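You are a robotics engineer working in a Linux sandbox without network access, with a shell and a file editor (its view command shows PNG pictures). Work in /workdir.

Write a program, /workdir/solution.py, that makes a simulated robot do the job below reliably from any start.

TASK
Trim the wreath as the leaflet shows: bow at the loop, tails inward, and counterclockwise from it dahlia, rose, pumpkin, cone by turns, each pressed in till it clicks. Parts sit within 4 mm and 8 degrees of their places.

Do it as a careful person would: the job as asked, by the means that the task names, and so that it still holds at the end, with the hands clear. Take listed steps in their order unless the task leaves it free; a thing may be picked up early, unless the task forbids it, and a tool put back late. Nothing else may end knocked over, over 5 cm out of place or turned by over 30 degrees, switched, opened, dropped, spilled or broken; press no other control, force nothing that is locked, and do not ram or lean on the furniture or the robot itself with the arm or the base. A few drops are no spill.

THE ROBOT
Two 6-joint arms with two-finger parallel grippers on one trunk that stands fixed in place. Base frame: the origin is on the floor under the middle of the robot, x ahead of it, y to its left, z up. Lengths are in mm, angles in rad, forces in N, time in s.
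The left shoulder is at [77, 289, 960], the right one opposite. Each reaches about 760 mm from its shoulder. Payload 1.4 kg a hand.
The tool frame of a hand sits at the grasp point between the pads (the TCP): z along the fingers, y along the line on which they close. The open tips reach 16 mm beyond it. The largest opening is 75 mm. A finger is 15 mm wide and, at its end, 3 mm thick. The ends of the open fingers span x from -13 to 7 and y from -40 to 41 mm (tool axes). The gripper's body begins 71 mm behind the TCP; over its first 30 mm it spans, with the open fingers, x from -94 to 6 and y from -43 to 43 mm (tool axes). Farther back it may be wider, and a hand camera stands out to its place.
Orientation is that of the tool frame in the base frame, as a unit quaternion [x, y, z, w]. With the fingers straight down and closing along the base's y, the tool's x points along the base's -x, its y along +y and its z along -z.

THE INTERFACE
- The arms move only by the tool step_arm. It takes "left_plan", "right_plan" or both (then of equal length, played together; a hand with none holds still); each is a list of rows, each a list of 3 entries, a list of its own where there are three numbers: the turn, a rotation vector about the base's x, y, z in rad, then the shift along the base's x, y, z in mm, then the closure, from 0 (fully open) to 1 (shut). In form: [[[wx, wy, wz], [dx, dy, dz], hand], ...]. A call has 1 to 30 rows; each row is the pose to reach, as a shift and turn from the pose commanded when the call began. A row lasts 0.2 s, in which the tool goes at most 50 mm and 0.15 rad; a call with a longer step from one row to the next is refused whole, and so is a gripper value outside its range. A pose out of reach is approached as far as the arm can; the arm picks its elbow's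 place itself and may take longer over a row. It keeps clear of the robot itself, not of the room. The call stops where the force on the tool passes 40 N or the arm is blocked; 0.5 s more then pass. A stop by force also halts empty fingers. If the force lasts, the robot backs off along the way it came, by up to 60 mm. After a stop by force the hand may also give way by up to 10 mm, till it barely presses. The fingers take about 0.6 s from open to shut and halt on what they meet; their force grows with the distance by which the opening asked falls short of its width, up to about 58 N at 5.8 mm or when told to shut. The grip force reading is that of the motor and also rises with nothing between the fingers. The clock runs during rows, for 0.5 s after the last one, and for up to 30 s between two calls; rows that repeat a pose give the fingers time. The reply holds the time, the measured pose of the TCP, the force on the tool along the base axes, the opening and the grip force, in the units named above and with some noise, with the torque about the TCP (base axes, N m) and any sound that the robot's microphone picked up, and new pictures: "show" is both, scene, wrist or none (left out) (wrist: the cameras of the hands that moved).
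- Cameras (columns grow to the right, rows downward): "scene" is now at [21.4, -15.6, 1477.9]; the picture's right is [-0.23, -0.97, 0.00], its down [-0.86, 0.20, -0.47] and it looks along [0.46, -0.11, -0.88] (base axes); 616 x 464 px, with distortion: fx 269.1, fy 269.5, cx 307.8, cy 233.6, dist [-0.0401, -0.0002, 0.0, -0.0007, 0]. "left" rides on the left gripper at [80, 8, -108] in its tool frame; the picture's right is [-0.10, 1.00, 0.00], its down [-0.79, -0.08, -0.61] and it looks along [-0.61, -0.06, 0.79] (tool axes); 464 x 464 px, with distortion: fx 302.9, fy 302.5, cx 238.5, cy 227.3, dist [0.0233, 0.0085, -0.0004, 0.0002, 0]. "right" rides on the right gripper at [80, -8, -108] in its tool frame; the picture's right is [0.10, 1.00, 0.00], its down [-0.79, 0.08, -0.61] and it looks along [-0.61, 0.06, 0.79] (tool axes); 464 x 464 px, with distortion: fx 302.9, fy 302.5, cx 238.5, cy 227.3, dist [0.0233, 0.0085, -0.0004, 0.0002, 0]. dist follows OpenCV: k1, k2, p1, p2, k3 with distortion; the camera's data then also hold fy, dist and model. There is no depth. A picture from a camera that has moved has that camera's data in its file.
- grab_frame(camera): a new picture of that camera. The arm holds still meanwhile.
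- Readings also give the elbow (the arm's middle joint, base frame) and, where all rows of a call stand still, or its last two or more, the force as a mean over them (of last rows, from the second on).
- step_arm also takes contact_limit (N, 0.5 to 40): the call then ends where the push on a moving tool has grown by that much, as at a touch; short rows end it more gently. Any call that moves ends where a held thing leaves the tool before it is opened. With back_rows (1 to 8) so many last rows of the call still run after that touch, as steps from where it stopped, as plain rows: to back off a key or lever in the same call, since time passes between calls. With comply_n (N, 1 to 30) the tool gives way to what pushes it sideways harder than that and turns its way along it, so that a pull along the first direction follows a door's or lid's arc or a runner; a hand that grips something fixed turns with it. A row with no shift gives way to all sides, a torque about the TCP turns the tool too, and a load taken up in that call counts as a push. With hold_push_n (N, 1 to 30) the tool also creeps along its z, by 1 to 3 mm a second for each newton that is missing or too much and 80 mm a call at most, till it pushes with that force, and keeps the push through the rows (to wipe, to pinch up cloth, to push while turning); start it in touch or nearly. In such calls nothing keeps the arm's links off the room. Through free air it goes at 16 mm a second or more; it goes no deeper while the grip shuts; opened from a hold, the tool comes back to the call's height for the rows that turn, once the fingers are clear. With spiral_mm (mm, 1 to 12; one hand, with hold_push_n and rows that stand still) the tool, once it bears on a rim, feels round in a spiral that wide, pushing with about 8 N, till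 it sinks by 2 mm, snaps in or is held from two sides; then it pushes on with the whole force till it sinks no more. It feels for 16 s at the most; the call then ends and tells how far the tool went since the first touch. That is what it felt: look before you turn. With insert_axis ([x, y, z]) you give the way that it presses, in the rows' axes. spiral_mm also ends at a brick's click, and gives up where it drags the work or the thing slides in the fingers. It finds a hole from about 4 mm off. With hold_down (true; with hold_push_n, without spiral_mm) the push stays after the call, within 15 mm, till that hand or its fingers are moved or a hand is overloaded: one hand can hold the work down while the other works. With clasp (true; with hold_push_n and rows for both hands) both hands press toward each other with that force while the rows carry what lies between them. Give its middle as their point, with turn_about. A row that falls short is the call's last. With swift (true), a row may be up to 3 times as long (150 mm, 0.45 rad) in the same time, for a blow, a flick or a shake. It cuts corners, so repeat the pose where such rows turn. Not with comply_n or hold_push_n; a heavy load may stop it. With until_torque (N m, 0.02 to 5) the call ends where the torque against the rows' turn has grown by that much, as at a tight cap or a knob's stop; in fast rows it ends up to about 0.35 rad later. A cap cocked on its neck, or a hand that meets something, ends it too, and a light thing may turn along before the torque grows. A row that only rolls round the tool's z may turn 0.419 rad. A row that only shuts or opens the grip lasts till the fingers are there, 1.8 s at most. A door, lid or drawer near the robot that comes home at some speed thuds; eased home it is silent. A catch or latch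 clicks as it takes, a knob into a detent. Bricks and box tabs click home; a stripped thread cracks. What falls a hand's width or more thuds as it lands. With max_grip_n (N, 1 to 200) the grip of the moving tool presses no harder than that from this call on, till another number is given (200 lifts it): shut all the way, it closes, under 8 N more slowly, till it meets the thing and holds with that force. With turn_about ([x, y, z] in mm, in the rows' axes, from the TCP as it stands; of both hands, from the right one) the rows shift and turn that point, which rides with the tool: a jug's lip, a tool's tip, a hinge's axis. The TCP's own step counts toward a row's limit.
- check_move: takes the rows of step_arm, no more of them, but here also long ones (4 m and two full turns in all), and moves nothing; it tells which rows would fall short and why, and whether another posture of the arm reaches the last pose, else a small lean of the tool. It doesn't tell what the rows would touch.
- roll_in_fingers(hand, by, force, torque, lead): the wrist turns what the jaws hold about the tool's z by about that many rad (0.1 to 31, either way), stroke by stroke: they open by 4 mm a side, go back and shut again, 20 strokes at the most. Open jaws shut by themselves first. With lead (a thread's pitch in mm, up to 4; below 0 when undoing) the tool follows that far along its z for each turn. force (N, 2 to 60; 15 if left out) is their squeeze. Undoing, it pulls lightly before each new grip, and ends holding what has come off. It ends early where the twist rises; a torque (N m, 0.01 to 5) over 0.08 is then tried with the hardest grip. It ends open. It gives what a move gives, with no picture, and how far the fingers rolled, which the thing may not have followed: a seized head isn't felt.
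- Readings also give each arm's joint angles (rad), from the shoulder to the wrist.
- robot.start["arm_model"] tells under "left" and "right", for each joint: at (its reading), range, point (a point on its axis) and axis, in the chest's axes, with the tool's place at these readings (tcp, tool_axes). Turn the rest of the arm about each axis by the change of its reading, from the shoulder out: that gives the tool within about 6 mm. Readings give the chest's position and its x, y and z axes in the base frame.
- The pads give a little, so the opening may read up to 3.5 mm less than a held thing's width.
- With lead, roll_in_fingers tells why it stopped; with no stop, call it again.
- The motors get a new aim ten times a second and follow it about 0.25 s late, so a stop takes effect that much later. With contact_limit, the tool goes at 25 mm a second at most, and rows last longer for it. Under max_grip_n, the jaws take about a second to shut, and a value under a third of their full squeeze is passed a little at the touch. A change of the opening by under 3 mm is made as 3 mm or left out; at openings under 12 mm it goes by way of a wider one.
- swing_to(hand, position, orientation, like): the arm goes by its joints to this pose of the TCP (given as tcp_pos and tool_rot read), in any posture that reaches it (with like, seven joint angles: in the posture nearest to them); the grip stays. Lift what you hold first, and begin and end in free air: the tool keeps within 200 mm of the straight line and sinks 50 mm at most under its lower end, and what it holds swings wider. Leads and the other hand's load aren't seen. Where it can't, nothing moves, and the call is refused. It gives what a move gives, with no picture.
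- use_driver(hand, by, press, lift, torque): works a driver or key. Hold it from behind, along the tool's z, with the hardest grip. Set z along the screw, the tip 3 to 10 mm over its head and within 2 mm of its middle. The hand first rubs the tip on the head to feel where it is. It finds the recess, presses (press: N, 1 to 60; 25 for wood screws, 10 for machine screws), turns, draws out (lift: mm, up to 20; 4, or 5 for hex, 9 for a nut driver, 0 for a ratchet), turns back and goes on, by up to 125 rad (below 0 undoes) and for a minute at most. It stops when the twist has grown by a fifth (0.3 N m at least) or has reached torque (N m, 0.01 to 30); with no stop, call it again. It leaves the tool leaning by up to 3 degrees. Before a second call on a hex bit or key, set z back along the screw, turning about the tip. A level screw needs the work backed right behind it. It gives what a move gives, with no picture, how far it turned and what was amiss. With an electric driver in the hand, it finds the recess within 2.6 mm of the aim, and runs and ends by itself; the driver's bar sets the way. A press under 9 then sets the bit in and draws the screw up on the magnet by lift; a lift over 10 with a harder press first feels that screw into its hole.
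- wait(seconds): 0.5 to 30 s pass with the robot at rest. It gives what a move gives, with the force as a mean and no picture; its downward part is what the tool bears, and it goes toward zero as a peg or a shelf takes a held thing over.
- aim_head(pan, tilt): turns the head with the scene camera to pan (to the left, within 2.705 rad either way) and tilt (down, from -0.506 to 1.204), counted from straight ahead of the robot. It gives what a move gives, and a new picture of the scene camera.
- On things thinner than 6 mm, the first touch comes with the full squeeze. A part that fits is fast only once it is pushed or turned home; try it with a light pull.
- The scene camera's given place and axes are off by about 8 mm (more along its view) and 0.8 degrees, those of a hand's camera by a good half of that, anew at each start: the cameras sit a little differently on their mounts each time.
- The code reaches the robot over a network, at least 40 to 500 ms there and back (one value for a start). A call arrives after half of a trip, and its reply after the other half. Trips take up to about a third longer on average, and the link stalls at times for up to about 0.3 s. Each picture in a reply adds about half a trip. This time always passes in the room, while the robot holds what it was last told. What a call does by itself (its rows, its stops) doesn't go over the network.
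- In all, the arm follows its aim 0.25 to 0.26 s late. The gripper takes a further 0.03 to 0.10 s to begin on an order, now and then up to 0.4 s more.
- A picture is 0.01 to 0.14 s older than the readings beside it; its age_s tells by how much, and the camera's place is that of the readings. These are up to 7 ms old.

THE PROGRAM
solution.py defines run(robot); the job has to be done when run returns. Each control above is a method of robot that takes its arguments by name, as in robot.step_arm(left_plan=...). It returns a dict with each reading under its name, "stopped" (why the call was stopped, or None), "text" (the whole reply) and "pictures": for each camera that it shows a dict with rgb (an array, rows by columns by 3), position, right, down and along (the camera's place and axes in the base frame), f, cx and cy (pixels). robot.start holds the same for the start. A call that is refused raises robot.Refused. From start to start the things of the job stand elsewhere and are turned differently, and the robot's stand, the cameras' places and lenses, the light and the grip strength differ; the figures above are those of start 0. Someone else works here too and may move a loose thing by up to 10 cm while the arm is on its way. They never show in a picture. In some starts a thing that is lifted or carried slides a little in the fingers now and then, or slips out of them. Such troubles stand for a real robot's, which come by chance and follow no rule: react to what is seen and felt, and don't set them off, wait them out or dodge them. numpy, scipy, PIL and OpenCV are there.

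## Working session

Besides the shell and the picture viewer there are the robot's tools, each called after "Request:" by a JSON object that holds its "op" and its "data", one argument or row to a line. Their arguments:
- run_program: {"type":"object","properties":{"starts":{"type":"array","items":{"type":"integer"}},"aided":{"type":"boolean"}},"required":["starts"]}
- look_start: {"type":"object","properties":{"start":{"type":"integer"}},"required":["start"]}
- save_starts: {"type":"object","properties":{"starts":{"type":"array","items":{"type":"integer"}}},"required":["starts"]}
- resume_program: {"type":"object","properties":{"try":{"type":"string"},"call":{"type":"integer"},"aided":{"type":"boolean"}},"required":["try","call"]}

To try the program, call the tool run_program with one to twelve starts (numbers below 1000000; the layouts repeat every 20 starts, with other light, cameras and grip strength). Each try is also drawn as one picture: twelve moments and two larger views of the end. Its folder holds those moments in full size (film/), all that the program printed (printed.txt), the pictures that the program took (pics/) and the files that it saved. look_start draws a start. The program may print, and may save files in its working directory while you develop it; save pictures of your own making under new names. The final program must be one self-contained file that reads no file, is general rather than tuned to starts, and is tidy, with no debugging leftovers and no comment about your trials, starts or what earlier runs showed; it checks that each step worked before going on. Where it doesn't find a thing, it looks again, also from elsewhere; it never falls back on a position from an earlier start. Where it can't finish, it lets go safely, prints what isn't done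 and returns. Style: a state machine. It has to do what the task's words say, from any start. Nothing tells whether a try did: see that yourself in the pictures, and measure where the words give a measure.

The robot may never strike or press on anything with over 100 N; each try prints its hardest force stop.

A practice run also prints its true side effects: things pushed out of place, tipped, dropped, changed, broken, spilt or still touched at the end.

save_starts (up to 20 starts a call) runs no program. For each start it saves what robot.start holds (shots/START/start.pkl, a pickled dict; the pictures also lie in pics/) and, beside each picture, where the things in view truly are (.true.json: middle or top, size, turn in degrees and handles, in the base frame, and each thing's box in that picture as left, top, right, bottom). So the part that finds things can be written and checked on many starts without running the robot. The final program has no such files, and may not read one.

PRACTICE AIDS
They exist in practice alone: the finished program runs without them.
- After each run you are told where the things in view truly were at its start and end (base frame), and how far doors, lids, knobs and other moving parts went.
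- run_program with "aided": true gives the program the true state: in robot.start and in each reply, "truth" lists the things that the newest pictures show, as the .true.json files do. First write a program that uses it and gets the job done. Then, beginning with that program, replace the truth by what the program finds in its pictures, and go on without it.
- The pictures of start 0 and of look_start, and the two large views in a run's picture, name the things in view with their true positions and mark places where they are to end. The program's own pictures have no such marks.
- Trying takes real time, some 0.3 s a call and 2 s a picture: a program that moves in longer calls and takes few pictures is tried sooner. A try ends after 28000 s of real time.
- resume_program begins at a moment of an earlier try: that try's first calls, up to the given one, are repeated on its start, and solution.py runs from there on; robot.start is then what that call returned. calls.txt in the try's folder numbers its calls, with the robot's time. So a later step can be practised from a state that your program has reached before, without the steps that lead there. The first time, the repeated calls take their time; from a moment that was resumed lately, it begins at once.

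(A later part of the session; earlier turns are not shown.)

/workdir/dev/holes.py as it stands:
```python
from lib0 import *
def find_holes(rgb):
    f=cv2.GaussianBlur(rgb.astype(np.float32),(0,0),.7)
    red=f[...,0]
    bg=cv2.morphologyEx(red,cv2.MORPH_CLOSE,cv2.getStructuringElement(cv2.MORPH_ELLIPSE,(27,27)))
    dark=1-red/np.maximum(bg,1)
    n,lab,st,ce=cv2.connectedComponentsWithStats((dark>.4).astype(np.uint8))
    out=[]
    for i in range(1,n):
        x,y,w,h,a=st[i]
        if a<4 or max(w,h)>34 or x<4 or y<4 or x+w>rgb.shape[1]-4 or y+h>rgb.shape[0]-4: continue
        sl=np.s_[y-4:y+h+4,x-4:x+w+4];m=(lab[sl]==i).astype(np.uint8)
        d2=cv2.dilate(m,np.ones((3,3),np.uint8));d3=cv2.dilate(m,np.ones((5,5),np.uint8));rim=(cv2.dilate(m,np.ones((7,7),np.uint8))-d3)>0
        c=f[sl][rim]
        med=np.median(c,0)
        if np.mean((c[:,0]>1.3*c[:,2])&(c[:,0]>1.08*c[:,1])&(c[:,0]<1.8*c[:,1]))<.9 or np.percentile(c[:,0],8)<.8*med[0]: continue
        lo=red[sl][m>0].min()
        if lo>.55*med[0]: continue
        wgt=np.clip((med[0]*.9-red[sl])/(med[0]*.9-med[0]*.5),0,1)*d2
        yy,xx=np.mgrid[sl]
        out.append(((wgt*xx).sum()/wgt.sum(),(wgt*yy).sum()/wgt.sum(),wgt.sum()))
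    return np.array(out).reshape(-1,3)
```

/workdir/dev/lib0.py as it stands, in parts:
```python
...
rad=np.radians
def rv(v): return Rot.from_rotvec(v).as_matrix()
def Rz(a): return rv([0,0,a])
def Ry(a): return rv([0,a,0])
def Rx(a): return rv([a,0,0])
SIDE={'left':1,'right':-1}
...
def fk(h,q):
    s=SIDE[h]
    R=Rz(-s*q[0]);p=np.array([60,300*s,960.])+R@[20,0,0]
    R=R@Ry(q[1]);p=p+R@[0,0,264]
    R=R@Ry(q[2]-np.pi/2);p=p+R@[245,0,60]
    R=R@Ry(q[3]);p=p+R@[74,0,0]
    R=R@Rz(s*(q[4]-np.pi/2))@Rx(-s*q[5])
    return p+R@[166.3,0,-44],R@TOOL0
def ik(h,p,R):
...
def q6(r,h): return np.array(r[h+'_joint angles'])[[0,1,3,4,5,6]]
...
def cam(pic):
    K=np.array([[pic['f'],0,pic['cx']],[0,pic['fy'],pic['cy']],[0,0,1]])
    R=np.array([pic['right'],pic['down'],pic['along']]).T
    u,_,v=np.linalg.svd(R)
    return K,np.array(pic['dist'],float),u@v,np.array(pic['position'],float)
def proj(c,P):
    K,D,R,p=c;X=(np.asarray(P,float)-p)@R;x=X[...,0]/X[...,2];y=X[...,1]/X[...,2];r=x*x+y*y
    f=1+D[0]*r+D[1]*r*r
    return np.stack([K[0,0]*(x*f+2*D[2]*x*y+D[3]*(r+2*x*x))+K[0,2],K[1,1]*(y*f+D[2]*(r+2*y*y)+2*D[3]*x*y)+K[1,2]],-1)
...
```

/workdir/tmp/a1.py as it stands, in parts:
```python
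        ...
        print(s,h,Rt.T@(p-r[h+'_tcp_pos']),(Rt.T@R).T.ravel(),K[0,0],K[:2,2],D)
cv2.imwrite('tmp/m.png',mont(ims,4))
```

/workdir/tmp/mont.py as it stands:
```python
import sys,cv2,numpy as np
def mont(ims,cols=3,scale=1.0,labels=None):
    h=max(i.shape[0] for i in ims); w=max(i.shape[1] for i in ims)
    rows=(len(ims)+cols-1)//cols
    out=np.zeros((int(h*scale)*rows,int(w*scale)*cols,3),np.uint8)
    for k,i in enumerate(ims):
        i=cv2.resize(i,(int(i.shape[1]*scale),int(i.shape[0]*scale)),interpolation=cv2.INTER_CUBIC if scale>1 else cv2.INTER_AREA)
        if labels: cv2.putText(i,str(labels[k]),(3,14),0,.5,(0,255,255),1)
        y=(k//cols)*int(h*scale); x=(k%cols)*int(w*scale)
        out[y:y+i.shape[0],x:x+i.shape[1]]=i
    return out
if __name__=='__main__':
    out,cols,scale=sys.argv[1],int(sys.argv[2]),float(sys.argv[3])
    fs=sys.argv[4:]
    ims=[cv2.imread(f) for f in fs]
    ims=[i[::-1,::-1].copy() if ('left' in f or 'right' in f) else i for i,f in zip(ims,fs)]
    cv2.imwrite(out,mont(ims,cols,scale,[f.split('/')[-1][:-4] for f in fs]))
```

```bash
cd /workdir; cat > tmp/a3.py <<'E'
import sys;sys.path.insert(0,'dev');sys.path.insert(0,'tmp')
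from holes import *
from scipy.optimize import least_squares
pat,views=pickle.load(open('tmp/ringviews.pkl','rb'))
f=lambda x:(lambda a,r:(np.c_[r*np.cos(a)+x[0],r*np.sin(a)+x[1]]-pat[:,:2]).ravel())(np.radians(np.r_[0,np.linspace(x[5],360-x[5],16)]+x[6]),np.r_[x[2],[x[3],x[4]]*8])
o=least_squares(f,[0,0,125,138,114,31,0]);print(o.x,np.abs(o.fun).max())
def pert(c,x): return c[0],c[1],rv(x[:3]/300)@c[2],c[3]+x[3:]
for s in (0,1,7,19):
  for h in SIDE:
    print(s,h)
    for v in [v for v in views if v['s']==s and v['h']==h][:9]:
        c=pert(v['c'],v['x']);r=v['r'];Rt=Rot.from_quat(r[h+'_tool_rot']).as_matrix();p=np.array(r[h+'_tcp_pos'])
        dR=c[2]@v['c'][2].T;tcp=c[3]+dR@(p-v['c'][3])
        w=np.degrees(Rot.from_matrix(dR).as_rotvec())
        if s in(1,7):print('  ',q6(r,h),'rot',w,'tool',Rt.T@w,'tcp',tcp-p)
E
time python3 tmp/a3.py
```

```text
[ -1.75  -0.1  126.27 137.84 114.48  31.01  -0.07] 0.23145885554848888
0 left
0 right
1 left
   [0.51 0.5  1.59 0.7  1.57 0.47] rot [-0.19  0.41  2.5 ] tool [-0.57  0.01 -2.48] tcp [ 0.94  6.46 -7.31]
   [ 0.58  0.25  2.02  0.3   1.57 -1.13] rot [-0.77  1.47  2.04] tool [ 0.76  0.25 -2.5 ] tcp [ 2.67  0.73 -6.16]
   [ 0.63  0.39  1.58  0.82  1.57 -0.29] rot [-0.33  0.72  2.42] tool [-0.05  0.43 -2.51] tcp [ 4.28  4.38 -7.39]
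   [0.45 0.46 1.73 0.59 1.55 0.72] rot [-0.26  0.42  2.21] tool [-0.46 -0.1  -2.22] tcp [-0.97  4.62 -7.37]
   [ 0.52 -0.24  2.27  0.64  1.56  0.05] rot [-0.66  0.64  2.3 ] tool [-0.25  0.18 -2.46] tcp [ 6.62  2.89 -8.31]
   [ 0.68  0.45  1.47  0.96  1.57 -0.83] rot [-0.13  0.85  2.44] tool [ 0.42  0.42 -2.52] tcp [ 4.01  2.18 -8.11]
   [ 0.64  0.28  1.76  0.75  1.56 -1.16] rot [-0.36  1.08  2.13] tool [ 0.63  0.15 -2.33] tcp [ 2.18 -0.99 -8.16]
   [ 0.52 -0.1   2.06  0.78  1.54 -1.02] rot [-0.6   1.04  2.03] tool [ 0.53  0.17 -2.29] tcp [ 5.18 -2.52 -8.37]
   [ 0.52  0.62  1.04  1.32  1.55 -0.81] rot [-0.12  0.72  2.48] tool [ 0.42  0.33 -2.54] tcp [ 3.17  0.14 -8.53]
1 right
   [0.67 0.82 0.74 1.44 1.57 0.9 ] rot [-3.47  2.65  0.3 ] tool [ 3.95  1.84 -0.45] tcp [  3.59  -3.32 -10.67]
7 left
   [0.41 0.55 1.51 0.74 1.57 0.47] rot [0.47 0.26 0.04] tool [-0.48  0.24  0.07] tcp [  6.66   2.75 -14.12]
   [ 0.48  0.28  1.99  0.29  1.57 -1.12] rot [0.39 0.39 0.22] tool [ 0.36  0.46 -0.1 ] tcp [  4.31  -5.82 -12.71]
   [ 0.53  0.41  1.55  0.83  1.57 -0.3 ] rot [0.68 0.12 0.22] tool [-0.41  0.6  -0.03] tcp [  6.55  -2.11 -14.14]
   [ 0.4  -0.19  2.23  0.64  1.56  0.05] rot [0.57 0.18 0.42] tool [-0.62  0.35 -0.18] tcp [ 11.76  -2.47 -13.1 ]
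   [ 0.57  0.47  1.42  0.98  1.57 -0.84] rot [0.72 0.16 0.12] tool [0.04 0.74 0.02] tcp [  3.87  -4.39 -15.25]
   [ 0.53  0.29  1.74  0.75  1.57 -1.15] rot [ 0.47  0.19 -0.01] tool [0.25 0.43 0.12] tcp [  2.5   -6.69 -15.27]
   [ 0.4  -0.07  2.02  0.78  1.55 -1.02] rot [ 0.46  0.2  -0.01] tool [0.15 0.46 0.14] tcp [  6.3   -8.82 -14.6 ]
   [ 0.42  0.68  0.93  1.36  1.55 -0.8 ] rot [0.49 0.18 0.22] tool [-0.02  0.54 -0.16] tcp [  2.89  -4.95 -16.43]
   [ 0.59  0.52  1.55  0.74  1.57 -0.47] rot [0.66 0.05 0.32] tool [-0.35  0.64 -0.13] tcp [  5.54  -1.73 -13.61]
7 right
   [ 0.64  0.87  1.01  0.83  1.58 -0.9 ] rot [-0.59  2.44  0.53] tool [-2.5   0.55 -0.09] tcp [  0.83  -9.38 -11.52]
   [ 0.61  0.32  1.94  0.32  1.57 -0.54] rot [-0.78  2.27  0.94] tool [-2.1   1.43 -0.44] tcp [  0.8   -4.22 -11.77]
   [ 0.69  0.71  1.37  0.56  1.58 -1.14] rot [-0.86  2.28  0.63] tool [-2.51  0.06 -0.19] tcp [  2.47  -9.59 -11.16]
   [ 0.7   1.19  0.34  1.3   1.58 -1.13] rot [-0.67  2.41  0.64] tool [-2.57 -0.11 -0.3 ] tcp [ -3.02 -11.38 -12.99]
   [ 0.69  1.03  0.69  1.09  1.57 -0.61] rot [-0.75  2.45  0.61] tool [-2.28  1.29 -0.26] tcp [ -0.23  -9.28 -10.67]
   [ 0.65  0.47  1.5   0.63  1.55 -1.2 ] rot [-0.73  2.26  0.9 ] tool [-2.51 -0.24 -0.33] tcp [  1.19  -5.27 -13.34]
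   [0.67 0.83 1.11 0.91 1.56 0.34] rot [-0.62  2.55  0.44] tool [-0.3   2.64 -0.07] tcp [ 0.3  -9.33 -8.3 ]
   [ 0.61  0.89  0.82  1.2   1.57 -0.83] rot [-0.3   2.47  0.47] tool [-2.46  0.54 -0.2 ] tcp [-0.86 -6.09 -9.97]
   [ 0.64  0.3   1.55  0.99  1.56 -0.45] rot [-0.39  2.37  0.36] tool [-1.97  1.42  0.  ] tcp [  1.99  -5.17 -11.54]
19 left
19 right
real	0m1.937s
user	0m1.110s
sys	0m0.149s
```

```bash
cd /workdir; cat > tmp/a4.py <<'E'
import sys;sys.path.insert(0,'dev');sys.path.insert(0,'tmp')
from holes import *
from scipy.optimize import least_squares
ang=np.radians(np.r_[0,np.linspace(31,329,16)]);rr=np.r_[126,[137.7,114.3]*8]
pat=np.c_[rr*np.cos(ang),rr*np.sin(ang),np.zeros(17)]
def pert(c,x): return c[0],c[1],rv(x[:3]/300)@c[2],c[3]+x[3:]
views=[]
for s in (0,1,7,19):
    L=pickle.load(open(f'runs/004_start{s}/log.pkl','rb'))
    ring=[t for t in L[0][2]['truth'] if 'ring' in t['name']][0]
    Rr=Rz(rad(ring['yaw']+90));c0=np.array([*ring['centre'][:2],758.])-Rr@[21+1.75,0,0]
    W=pat@Rr.T+c0
    prev=L[0][2]
    for n,k,r in L[1:]:
        for h,p in r.get('pictures',{}).items():
            if h=='scene' or n=='grab_frame': continue
            H=find_holes(p['rgb'])[:,:2];c=cam(p)
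            if len(H)<6: continue
            U=proj(c,W);best=(0,)
            J=np.stack([(proj(pert(c,e*.1),W)-U)/.1 for e in np.eye(6)],-1)
            for i in range(len(H)):
                for j in range(17):
                    sh=H[i]-U[j]
                    if np.linalg.norm(sh)>60: continue
                    ii,jj=[i],[j]
                    for th in (14,12,8,5,3):
                        A=J[jj].reshape(-1,6);x=np.linalg.solve(A.T@A+np.diag([.005]*3+[.02]*3),A.T@(H[ii]-U[jj]).ravel());V=proj(pert(c,x),W)
                        x+=np.linalg.solve(A.T@A+np.diag([.005]*3+[.02]*3),A.T@(H[ii]-V[jj]).ravel());V=proj(pert(c,x),W)
                        d=np.linalg.norm(H[:,None]-V[None],axis=2);ii=np.flatnonzero(d.min(1)<th);jj=d.argmin(1)[ii]
                        if len(ii)==0:break
                    sc=(1-d.min(1)[ii]/5).sum()
                    if sc>best[0]:best=(sc,x,jj,H[ii])
            if best[0]>4 and len(best[2])>=6: views.append(dict(s=s,h=h,c=c,x=best[1],j=best[2],uv=best[3],Rr=Rr,c0=c0,r={k:x for k,x in r.items() if k!='truth'},n=len(H),dq=q6(r,h)-q6(prev,h)))
        prev=r
print(len(views),np.mean([len(v['j']) for v in views]),np.mean([v['n'] for v in views]))
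pickle.dump((pat,views),open('tmp/ringviews.pkl','wb'))
E
python3 tmp/a4.py
cat > tmp/a5.py <<'E'
import sys;sys.path.insert(0,'dev');sys.path.insert(0,'tmp')
from holes import *
from scipy.optimize import least_squares
pat,views=pickle.load(open('tmp/ringviews.pkl','rb'))
def chain(h,q):
    s=SIDE[h];P=[];A=[]
    p=np.array([60,300*s,960.]);P.append(p);A.append([0,0,-s])
    R=Rz(-s*q[0]);p=p+R@[20,0,0];P.append(p);A.append(R[:,1])
    R=R@Ry(q[1]);p=p+R@[0,0,264];P.append(p);A.append(R[:,1])
    R=R@Ry(q[2]-np.pi/2);p=p+R@[245,0,60];P.append(p);A.append(R[:,1])
    R=R@Ry(q[3]);p=p+R@[74,0,0];P.append(p);A.append(s*R[:,2])
    R=R@Rz(s*(q[4]-np.pi/2));P.append(p);A.append(-s*R[:,0])
    R=R@Rx(-s*q[5])
    return np.array(P),np.array(A),p+R@[70,0,-5]
def torque(h,q):
    P,A,g=chain(h,q)
    ms=[(1.5,(P[1]+P[2])/2,1),(1.0,(P[2]+P[3])/2,2),(.5,(P[3]+P[4])/2,3),(1.,g,5)]
    return np.array([sum(np.cross(c-P[i],[0,0,-9.81*m])@A[i] for m,c,l in ms if l>=i)/1000 for i in range(6)])
for mode in ('off','off+k','off+k+back','off+k+scale'):
 print(mode)
 for s in (0,1,7,19):
    V=[v for v in views if v['s']==s]
    for v in V:
        h=v['h'];r=v['r'];Rt=Rot.from_quat(r[h+'_tool_rot']).as_matrix();p=np.array(r[h+'_tcp_pos'])
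        v['q']=q6(r,h);v['tau']=torque(h,v['q'])
    mount={}
    for h in SIDE:
        M=[(lambda p,R:(R.T@v['c'][2],R.T@(v['c'][3]-p)))(*fk(h,v['q'])) for v in V if v['h']==h]
        mount[h]=Rot.from_matrix([m[0] for m in M]).mean().as_matrix(),np.mean([m[1] for m in M],0)
        for v in V:
            if v['h']==h:
                Rt=v['c'][2]@mount[h][0].T; v['q']=ik(h,v['c'][3]-Rt@mount[h][1],Rt);
                if v['q'] is None: v['q']=q6(v['r'],h)
    sig=np.r_[[2]*6,[.5]*3,[4]*3,[.3 if 'k' in mode else 1e-4]*6,[.3 if 'back' in mode else 1e-4]*6,[1 if 'scale' in mode else 1e-4]*6];n=len(sig)
    sg=np.r_[sig,sig,.7,.7,.4]
    def res(x):
        x=x*sg;out=[]
        for v in V:
            h=v['h'];y=x[:n] if h=='left' else x[n:2*n]
            p,R=fk(h,v['q']+rad(y[:6]+y[12:18]*v['tau']+y[18:24]*np.sign(v['dq'])+y[24:30]*(v['q']-[.5,.5,1.5,.8,1.57,0])))
            c=(v['c'][0],v['c'][1],R@rv(rad(y[6:9]))@mount[h][0],p+R@(mount[h][1]+y[9:12]))
            W=pat@(Rz(rad(x[-1]))@v['Rr']).T+v['c0']+[x[-3],x[-2],0]
            out.append((proj(c,W[v['j']])-v['uv']).ravel()/.4)
        return np.concatenate(out+[x/sg])
    o=least_squares(res,np.zeros(len(sg)),loss='soft_l1',max_nfev=8);x=o.x*sg
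    e=o.fun[:-len(sg)]*.4;print(s,len(V),'rms',e.std().round(2),'med',np.median(abs(e)).round(2),'ring',x[-3:])
    if mode!='off':
      for y in (x[:n],x[n:2*n]):print('   off',y[:6],'mnt',y[6:12],'k',y[13:18],y[18:24] if 'back' in mode else '',y[24:] if 'scale' in mode else '')
E
time python3 tmp/a5.py
```

```text
128 11.40625 12.3515625
off
0 32 rms 2.58 med 1.65 ring [-0.04 -0.02 -0.16]
1 32 rms 2.9 med 1.46 ring [-0.01  0.01 -0.06]
7 32 rms 2.89 med 1.71 ring [-0.03  0.02 -0.02]
19 32 rms 1.97 med 1.2 ring [-0.09  0.02  0.03]
off+k
0 32 rms 2.79 med 1.58 ring [-0.    0.02 -0.15]
   off [-0.49 -0.   -0.19 -0.16 -2.58  3.24] mnt [ 0.03 -0.25 -0.23 -2.78  0.56 -0.05] k [ 0.09 -0.04 -0.    0.   -0.  ]  
   off [-0.17  0.63  0.26  0.44  0.54 -0.59] mnt [-0.18 -0.17 -0.11 -2.7   2.39 -0.09] k [ 0.04  0.06  0.03  0.   -0.  ]  
1 32 rms 2.07 med 1.04 ring [-0.37 -0.07 -0.21]
   off [-0.49  0.3   0.04 -0.2  -0.24  1.72] mnt [-0.14 -0.33 -0.23 -1.85  3.6   2.71] k [ 0.03  0.1  -0.05 -0.   -0.  ]  
   off [-0.79  2.31 -1.52  3.32  0.52 -0.84] mnt [-0.37  0.13 -0.19 -5.29  4.35  2.19] k [-0.05  0.05  0.04  0.01 -0.  ]  
7 32 rms 2.16 med 1.23 ring [-0.08  0.03 -0.06]
   off [-0.17  1.35 -0.42 -0.71  0.27 -0.2 ] mnt [-0.02 -0.14  0.01 -3.24 -0.07  1.96] k [ 0.1  -0.02 -0.02  0.   -0.  ]  
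   off [-0.68  0.4   0.11  1.07 -0.51 -0.73] mnt [-0.01 -0.   -0.03  0.01 -0.46  0.08] k [ 0.04  0.01  0.01  0.   -0.  ]  
19 32 rms 3.45 med 2.25 ring [-0.04 -0.02  0.01]
   off [ 0.19  0.46 -0.24 -0.46  0.9  -1.44] mnt [-0.03  0.03  0.09  0.03  0.13  0.52] k [ 0.07 -0.02 -0.   -0.   -0.  ]  
   off [ 1.21 -0.21 -1.06 -1.08 -0.23 -1.25] mnt [-0.01 -0.09 -0.08 -1.1   0.14  0.26] k [ 0.08 -0.13 -0.02  0.   -0.  ]  
off+k+back
0 32 rms 2.74 med 1.77 ring [-0.03 -0.02 -0.18]
   off [-1.18 -0.22  0.07 -0.42 -3.72  4.05] mnt [ 0.06 -0.54 -0.3  -5.26  0.99 -0.4 ] k [ 0.14 -0.   -0.    0.01 -0.  ] [-0.13  0.05 -0.03 -0.    0.01  0.04] 
   off [-0.45  1.23 -0.02  0.55  0.5  -0.83] mnt [-0.28 -0.23 -0.16 -4.57  3.48  0.46] k [ 0.01  0.08  0.04  0.   -0.  ] [-0.21  0.03  0.01  0.01 -0.06 -0.01] 
1 32 rms 1.81 med 0.88 ring [-0.14 -0.02 -0.08]
   off [-0.45  0.59  0.15 -0.33 -0.13  1.91] mnt [-0.17 -0.19 -0.22 -1.62  2.95  1.37] k [ 0.03  0.04 -0.02  0.   -0.  ] [-0.16  0.01 -0.03  0.02  0.01  0.04] 
   off [-0.57  1.44 -0.16  1.84  0.81 -0.86] mnt [-0.31 -0.06 -0.19 -4.19  4.2   0.81] k [-0.01  0.07  0.04  0.   -0.  ] [-0.25  0.    0.01  0.09 -0.13  0.02] 
7 32 rms 1.9 med 1.05 ring [-0.06  0.04 -0.05]
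   off [-0.13  1.28 -0.36 -0.83  0.25 -0.16] mnt [-0.01 -0.12  0.01 -2.79 -0.07  1.67] k [ 0.1  -0.02 -0.01  0.   -0.  ] [-0.09 -0.01 -0.01  0.04  0.06  0.  ] 
   off [-0.64  0.25  0.05  1.04 -0.46 -0.86] mnt [-0.02 -0.01 -0.04 -0.06 -0.29 -0.09] k [ 0.07  0.01  0.01  0.   -0.  ] [-0.12 -0.03  0.04 -0.02  0.03  0.01] 
19 32 rms 3.36 med 2.12 ring [-0.04 -0.02  0.02]
   off [ 0.22  0.48 -0.25 -0.48  0.93 -1.5 ] mnt [-0.03  0.03  0.09  0.03  0.13  0.55] k [ 0.07 -0.03 -0.   -0.   -0.  ] [-0.03 -0.01  0.01 -0.    0.01 -0.01] 
   off [ 1.21 -0.25 -1.05 -1.06 -0.27 -1.23] mnt [-0.02 -0.09 -0.08 -1.04  0.21  0.23] k [ 0.07 -0.12 -0.01  0.   -0.  ] [-0.04  0.01 -0.05  0.02 -0.01 -0.01] 
off+k+scale
0 32 rms 2.78 med 1.79 ring [-0.06 -0.02 -0.21]
   off [-1.27 -0.22  0.22 -0.63 -3.96  4.01] mnt [ 0.08 -0.53 -0.29 -4.55  1.02 -0.04] k [ 0.11  0.02 -0.01  0.01 -0.  ]  [-0.25  0.26 -0.14 -0.08  0.04  0.32]
   off [-0.44  1.18 -0.28  0.95  0.45 -0.96] mnt [-0.26 -0.21 -0.16 -4.57  3.17  0.44] k [ 0.02  0.07  0.04  0.   -0.  ]  [-0.76 -0.38 -0.13  0.05  0.02  0.03]
1 32 rms 2.01 med 1.1 ring [-0.13 -0.03 -0.09]
   off [-0.6   0.48  0.31 -0.41 -0.42  1.79] mnt [-0.21 -0.25 -0.23 -2.3   3.4   1.12] k [ 0.03  0.06 -0.02  0.   -0.  ]  [-0.62 -0.14 -0.05  0.1   0.04  0.17]
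   off [-0.46  1.28 -0.12  1.73  0.75 -0.79] mnt [-0.31 -0.08 -0.17 -4.19  3.9   0.45] k [ 0.02  0.07  0.04  0.   -0.  ]  [-0.82 -0.47 -0.15  0.21  0.   -0.01]
7 32 rms 2.06 med 1.15 ring [-0.07  0.03 -0.05]
   off [-0.15  1.3  -0.41 -0.79  0.24 -0.19] mnt [-0.02 -0.14  0.   -3.03  0.02  1.75] k [ 0.11 -0.02 -0.01  0.   -0.  ]  [-0.06 -0.25  0.02  0.23  0.01  0.04]
   off [-0.59  0.46  0.24  0.88 -0.48 -0.68] mnt [ 0.   -0.01 -0.02 -0.03 -0.57  0.07] k [ 0.03  0.03  0.01  0.   -0.  ]  [-0.3  -0.08 -0.08  0.15  0.01  0.1 ]
19 32 rms 3.81 med 2.49 ring [-0.03 -0.02  0.01]
   off [ 0.14  0.4  -0.22 -0.41  0.81 -1.26] mnt [-0.03  0.02  0.07  0.03  0.14  0.45] k [ 0.07 -0.02 -0.   -0.   -0.  ]  [-0.02 -0.03  0.   -0.01 -0.    0.04]
   off [ 1.24 -0.16 -0.86 -0.91 -0.28 -1.09] mnt [-0.01 -0.07 -0.07 -0.91  0.1   0.26] k [ 0.03 -0.1  -0.01  0.   -0.  ]  [ 0.03  0.09 -0.07 -0.01  0.    0.09]
real	0m58.597s
user	0m53.968s
sys	0m0.266s
```

```bash
cd /workdir; python3 - <<'E'
s=open('tmp/a5.py').read()
s=s.replace("o=least_squares(res,np.zeros(len(sg)),loss='soft_l1',max_nfev=8);x=o.x*sg","o=least_squares(res,np.zeros(len(sg)),method='lm',max_nfev=4*len(sg));x=o.x*sg")
s=s.replace("('off','off+k','off+k+back','off+k+scale')","('off+k','off+k+back','off+k+back+scale')")
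open('tmp/a5.py','w').write(s)
E
time python3 tmp/a5.py
```

```text
off+k
0 32 rms 1.06 med 0.76 ring [-19.3  -16.52  -2.17]
   off [ 1.79 -5.84  3.41 -1.28 -3.28  3.62] mnt [ 0.12 -0.41 -0.29 -4.67  1.54 17.54] k [ 0.3  -0.09  1.18 -1.14  0.13]  
   off [-1.79 -4.4   2.2   1.9  -0.26 -0.52] mnt [-0.11 -0.57 -0.19 -3.78  4.83  4.61] k [ 0.27  0.36  0.26 -0.9   0.31]  
1 32 rms 1.21 med 0.86 ring [-18.14 -12.31  -1.5 ]
   off [ 1.94 -4.4   2.14  0.31 -0.2   2.57] mnt [ 0.01 -0.53 -0.32 -1.79  4.69 13.68] k [ 0.23  0.04  1.29 -1.98  0.17]  
   off [-1.08 -4.37  1.55  4.14 -0.12  0.26] mnt [ 0.9  -0.29 -0.32 -2.3  10.07 10.35] k [ 0.23  0.21  0.89  0.35 -0.11]  
7 32 rms 1.25 med 0.8 ring [-10.79   1.53  -0.19]
   off [ 0.32 -4.9   2.94  0.07  0.24  0.18] mnt [-0.18 -0.36 -0.04 -4.86  0.44 20.42] k [ 0.26 -0.01  0.99 -0.99 -0.03]  
   off [-0.41  2.46 -1.39  3.49 -1.45 -0.4 ] mnt [ 0.45 -0.95 -0.08  3.82  1.32 -1.13] k [-0.03 -0.09 -0.01 -0.75 -0.32]  
19 32 rms 1.2 med 0.87 ring [-9.09  9.2   0.86]
   off [-0.12 -2.9   0.98  0.34  1.32 -2.69] mnt [-0.14  0.04  0.2  -1.21 -1.12  9.97] k [ 0.18  0.08  0.97 -2.57  0.4 ]  
   off [ 1.31 -5.    1.19 -2.22 -1.97 -2.44] mnt [ 0.87 -0.6  -0.27 -2.24  3.56 14.34] k [ 0.25  0.04  1.15 -0.74 -0.08]  
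off+k+back
0 32 rms 0.71 med 0.46 ring [-13.53 -13.21  -1.92]
   off [ 1.35 -4.67  2.25 -1.7  -2.88  3.37] mnt [ 0.41 -0.3  -0.31 -5.28  2.64 13.58] k [ 0.24  0.12  0.77 -0.79  0.13] [-0.12  0.02  0.03  0.11 -0.03  0.04] 
   off [-1.74 -3.47  1.14  2.1  -0.14 -0.72] mnt [-0.24 -0.39 -0.19 -4.96  4.6   7.24] k [ 0.22  0.33  0.49  0.65 -0.06] [-0.2   0.01  0.01 -0.02 -0.02 -0.02] 
1 32 rms 0.82 med 0.53 ring [-14.59  -6.15  -0.94]
   off [ 1.49 -4.36  2.4  -0.04  0.33  2.62] mnt [ 0.14 -0.39 -0.34 -2.21  5.11 11.65] k [ 0.23  0.07  1.07 -1.5   0.18] [-0.15 -0.02 -0.04 -0.02 -0.04  0.01] 
   off [-0.58 -2.5  -0.6   4.24  0.12  0.12] mnt [ 0.63 -0.14 -0.29 -2.62  9.03 10.46] k [ 0.16  0.29  1.16  0.8  -0.06] [-0.17 -0.   -0.01 -0.04 -0.09 -0.03] 
7 32 rms 0.88 med 0.58 ring [-7.26  4.57  0.29]
   off [ 0.02 -4.22  2.17 -0.02  0.48  0.2 ] mnt [ 0.09 -0.22 -0.09 -5.28  1.85 19.46] k [ 0.22  0.07  1.07 -0.92 -0.07] [-0.12 -0.01 -0.06 -0.03  0.02  0.02] 
   off [-0.42  2.31 -2.99  3.01 -1.58 -0.89] mnt [ 0.36 -0.33 -0.08  1.49  0.64  0.95] k [-0.02  0.14  0.54 -0.93 -0.28] [-0.15  0.02  0.16  0.14 -0.03 -0.03] 
19 32 rms 0.85 med 0.56 ring [-6.58 14.11  1.47]
   off [-0.45 -2.69  1.34  0.19  1.7  -2.5 ] mnt [-0.    0.14  0.18 -1.45 -0.78  8.72] k [ 0.16  0.05  0.62 -1.17  0.19] [-0.15  0.   -0.   -0.02 -0.05 -0.03] 
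   off [ 1.47 -2.68 -0.54 -2.76 -2.11 -2.89] mnt [ 0.6  -0.24 -0.25 -3.51  2.19  9.05] k [ 0.16  0.17  0.83  0.2  -0.19] [-0.12  0.01  0.08  0.13 -0.02 -0.03] 
off+k+back+scale
0 32 rms 0.49 med 0.32 ring [-7.53 -7.26 -1.34]
   off [ 0.67 -2.22  2.53 -1.35 -2.84  3.09] mnt [ 0.52 -0.34 -0.3  -5.51  2.74 12.41] k [-0.02  0.12 -0.5   0.14  0.15] [-0.1   0.04  0.05  0.12 -0.02  0.03] [-0.83 -0.34 -1.72 -2.05 -0.74  0.08]
   off [-1.15 -0.65  1.06  2.13  0.03 -0.81] mnt [-0.34 -0.43 -0.17 -4.58  3.9   8.19] k [-0.02  0.12  0.45  0.31  0.1 ] [-0.12  0.02  0.02 -0.01 -0.02 -0.01] [-2.03 -0.89 -1.49 -1.28  0.26 -0.02]
1 32 rms 0.48 med 0.28 ring [-7.71 -2.15 -0.6 ]
   off [ 0.79 -0.72  2.55 -0.49  0.48  2.22] mnt [ 0.25 -0.52 -0.32 -1.93  5.21  7.48] k [-0.08  0.    0.4  -0.1   0.04] [-0.14 -0.03 -0.04  0.01 -0.03  0.05] [-1.3  -0.36 -1.64 -1.37 -0.74  0.01]
   off [-0.05  2.48 -0.94  3.42  0.46 -0.15] mnt [ 0.3  -0.21 -0.26 -2.39  7.66  0.48] k [-0.06  0.02  0.47  0.82  0.04] [-0.1   0.04  0.06  0.02 -0.03 -0.11] [-2.6  -1.67 -1.52 -0.94  2.24  0.08]
7 32 rms 0.49 med 0.26 ring [-4.13  2.05 -0.05]
   off [ 0.12 -1.55  2.63 -0.65  0.56  0.1 ] mnt [-0.01 -0.37 -0.06 -5.04  1.33 14.24] k [ 0.06 -0.11  0.68 -0.01  0.02] [-0.1  -0.03 -0.04  0.   -0.01  0.02] [-1.39 -1.45 -1.52 -0.97 -0.09  0.09]
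   off [-0.53  5.2  -1.06 -0.05 -1.78 -0.92] mnt [ 0.37 -0.1  -0.07  0.78  0.32 -8.56] k [-0.23  0.    1.43  0.07  0.05] [-0.11  0.03  0.08  0.07 -0.04 -0.08] [-1.7  -0.16 -0.72  1.13  3.35  0.06]
19 32 rms 0.44 med 0.3 ring [2.63 4.1  0.58]
   off [ 0.11  0.86  0.47 -0.45  1.82 -2.85] mnt [-0.04  0.24  0.21 -2.66 -1.13  2.39] k [ 0.07 -0.22  0.07  0.59  0.02] [-0.12 -0.01  0.01  0.01 -0.04  0.06] [-2.71 -2.9  -1.68 -1.2  -0.25  0.09]
   off [ 0.48 -0.27  1.49 -3.97 -1.83 -3.16] mnt [ 0.3  -0.15 -0.22 -4.02  0.95  4.32] k [-0.03 -0.12  0.62  0.09 -0.03] [-0.09  0.02  0.06  0.05 -0.05 -0.08] [-1.04 -0.9  -1.75 -1.18  4.2   0.11]
real	1m7.079s
user	0m48.940s
sys	0m0.266s
```

```bash
cd /workdir; python3 - <<'E'
s=open('tmp/a5.py').read()
s=s.replace("sg=np.r_[sig,sig,.7,.7,.4]","sg=np.r_[sig,sig,3,.7,.7,.4]").replace("W=pat@","W=(1+x[-4]/100)*pat@").replace("'ring',x[-3:]","'ring',x[-4:]")
s=s.replace("('off+k','off+k+back','off+k+back+scale')","('off+k','off+k+back')")
open('tmp/a5.py','w').write(s)
E
time python3 tmp/a5.py
```

```text
off+k
0 32 rms 0.76 med 0.51 ring [  4.03  -9.73 -11.92  -1.68]
   off [ 0.76 -3.45  3.15 -1.1  -3.11  3.14] mnt [ 0.28 -0.41 -0.27 -0.76  2.17  3.7 ] k [ 0.16 -0.18  0.19  1.2   0.26]  
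   off [-1.66 -1.28  1.29  2.6   0.08 -0.89] mnt [-0.48 -0.71 -0.15  1.75  2.81 -2.  ] k [ 0.07  0.02  0.23 -0.67  0.24]  
1 32 rms 0.81 med 0.54 ring [  4.14 -10.19 -12.1   -1.49]
   off [ 1.36 -0.8   0.89  0.36 -0.11  2.1 ] mnt [-0.01 -0.53 -0.28  2.86  4.67 -1.59] k [ 0.03 -0.01  0.17  0.38  0.28]  
   off [-1.52 -1.41  1.37  4.06  0.19 -0.21] mnt [ 0.42 -0.38 -0.29  3.07  7.83 -1.92] k [ 0.07  0.01  0.18 -0.55 -0.03]  
7 32 rms 0.93 med 0.59 ring [ 3.65 -4.9  -1.31 -0.48]
   off [ 0.3  -1.59  1.49  0.14  0.3  -0.06] mnt [-0.23 -0.34 -0.01 -1.09  0.3   7.83] k [ 0.07 -0.03  0.11  0.69  0.12]  
   off [-1.08  0.94  1.56  2.83 -1.46 -0.79] mnt [ 0.12 -0.54 -0.04  6.88 -0.59 -3.3 ] k [ 0.   -0.48  0.55 -0.36 -0.18]  
19 32 rms 0.8 med 0.54 ring [4.07 0.87 8.11 0.83]
   off [-0.54  0.4  -0.43  0.42  1.39 -3.08] mnt [-0.17  0.11  0.24  2.73 -1.12 -2.5 ] k [-0.    0.01  0.26 -0.87  0.35]  
   off [ 0.83 -2.86  1.88 -3.05 -1.72 -2.92] mnt [ 0.32 -0.25 -0.21  0.95  0.77  1.17] k [ 0.13 -0.19  0.59 -1.27  0.11]  
off+k+back
0 32 rms 0.44 med 0.26 ring [  3.17  -6.96 -10.36  -1.57]
   off [ 0.65 -2.95  2.17 -1.4  -2.8   3.06] mnt [ 0.5  -0.34 -0.3  -1.99  3.14  3.86] k [ 0.14 -0.02  0.25  0.81  0.19] [-0.09 -0.   -0.02  0.05 -0.01  0.04] 
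   off [-1.69 -1.27  0.99  2.62  0.09 -1.01] mnt [-0.45 -0.52 -0.17 -0.61  3.31  1.6 ] k [ 0.08 -0.01  0.57  0.29 -0.03] [-0.15  0.03  0.05  0.03 -0.01 -0.  ] 
1 32 rms 0.42 med 0.24 ring [ 3.54 -7.86 -7.56 -1.02]
   off [ 1.14 -1.11  0.93  0.11  0.36  2.26] mnt [ 0.14 -0.42 -0.32  1.91  5.38 -0.96] k [0.05 0.04 0.29 0.24 0.21] [-0.14 -0.05 -0.05 -0.01 -0.03  0.02] 
   off [-1.08  0.26 -0.48  4.17  0.46 -0.31] mnt [ 0.25 -0.3  -0.27  1.98  7.32 -2.06] k [0.01 0.1  0.27 0.44 0.05] [-0.12  0.05  0.08  0.04  0.   -0.01] 
7 32 rms 0.57 med 0.28 ring [ 3.06 -2.79  1.91 -0.04]
   off [ 0.1  -1.68  0.86  0.09  0.59  0.01] mnt [ 0.08 -0.29 -0.07 -1.85  2.01  9.54] k [0.09 0.07 0.49 0.15 0.05] [-0.11 -0.04 -0.07 -0.02 -0.01  0.02] 
   off [-0.96  1.02 -0.27  2.61 -1.57 -1.13] mnt [ 0.08 -0.11 -0.05  4.4  -0.9  -0.65] k [ 0.01 -0.24  1.   -0.83 -0.15] [-0.12  0.04  0.11  0.06 -0.03 -0.02] 
19 32 rms 0.43 med 0.29 ring [ 3.49  1.44 11.54  1.26]
   off [-0.62  0.2  -0.16  0.31  1.74 -2.83] mnt [-0.02  0.18  0.2   2.05 -0.61 -1.97] k [0.01 0.01 0.12 0.06 0.21] [-0.13 -0.02 -0.01 -0.   -0.03 -0.01] 
   off [ 1.   -1.86  0.61 -3.13 -1.82 -3.19] mnt [ 0.2  -0.09 -0.2  -0.33  0.15  0.78] k [ 0.1  -0.09  0.63 -0.75 -0.02] [-0.08  0.02  0.02 -0.01 -0.02 -0.02] 
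real	0m43.759s
user	0m34.386s
sys	0m0.308s
```

```bash
cd /workdir
cat > tmp/a6.py <<'E'
import sys;sys.path.insert(0,'dev');sys.path.insert(0,'tmp')
from lib0 import *
from mont import mont
ims=[]
for s in (0,1,7,19):
    L=pickle.load(open(f'runs/004_start{s}/log.pkl','rb'))
    p=[r for n,k,r in L if n=='grab_frame'][0]['pictures']['scene']
    xs=np.arange(1100,100,-2.);ys=np.arange(900,-800,-2.)
    P=np.stack([*np.meshgrid(xs,ys,indexing='ij'),np.full((len(xs),len(ys)),740.)],-1)
    U=proj(cam(p),P).astype(np.float32);im=cv2.remap(p['rgb'],U[...,0],U[...,1],cv2.INTER_CUBIC)[...,::-1].copy()
    for y in range(-800,900,100):cv2.line(im,((900-y)//2,0),((900-y)//2,8),(0,255,255));cv2.putText(im,str(y),((900-y)//2-12,20),0,.35,(0,255,255))
    for x in range(200,1100,100):cv2.putText(im,'-'+str(x),(0,(1100-x)//2+4),0,.35,(0,255,255))
    ims.append(im)
cv2.imwrite('tmp/m.png',mont(ims,2))
E
python3 tmp/a6.py
```

```text
(no output)
```

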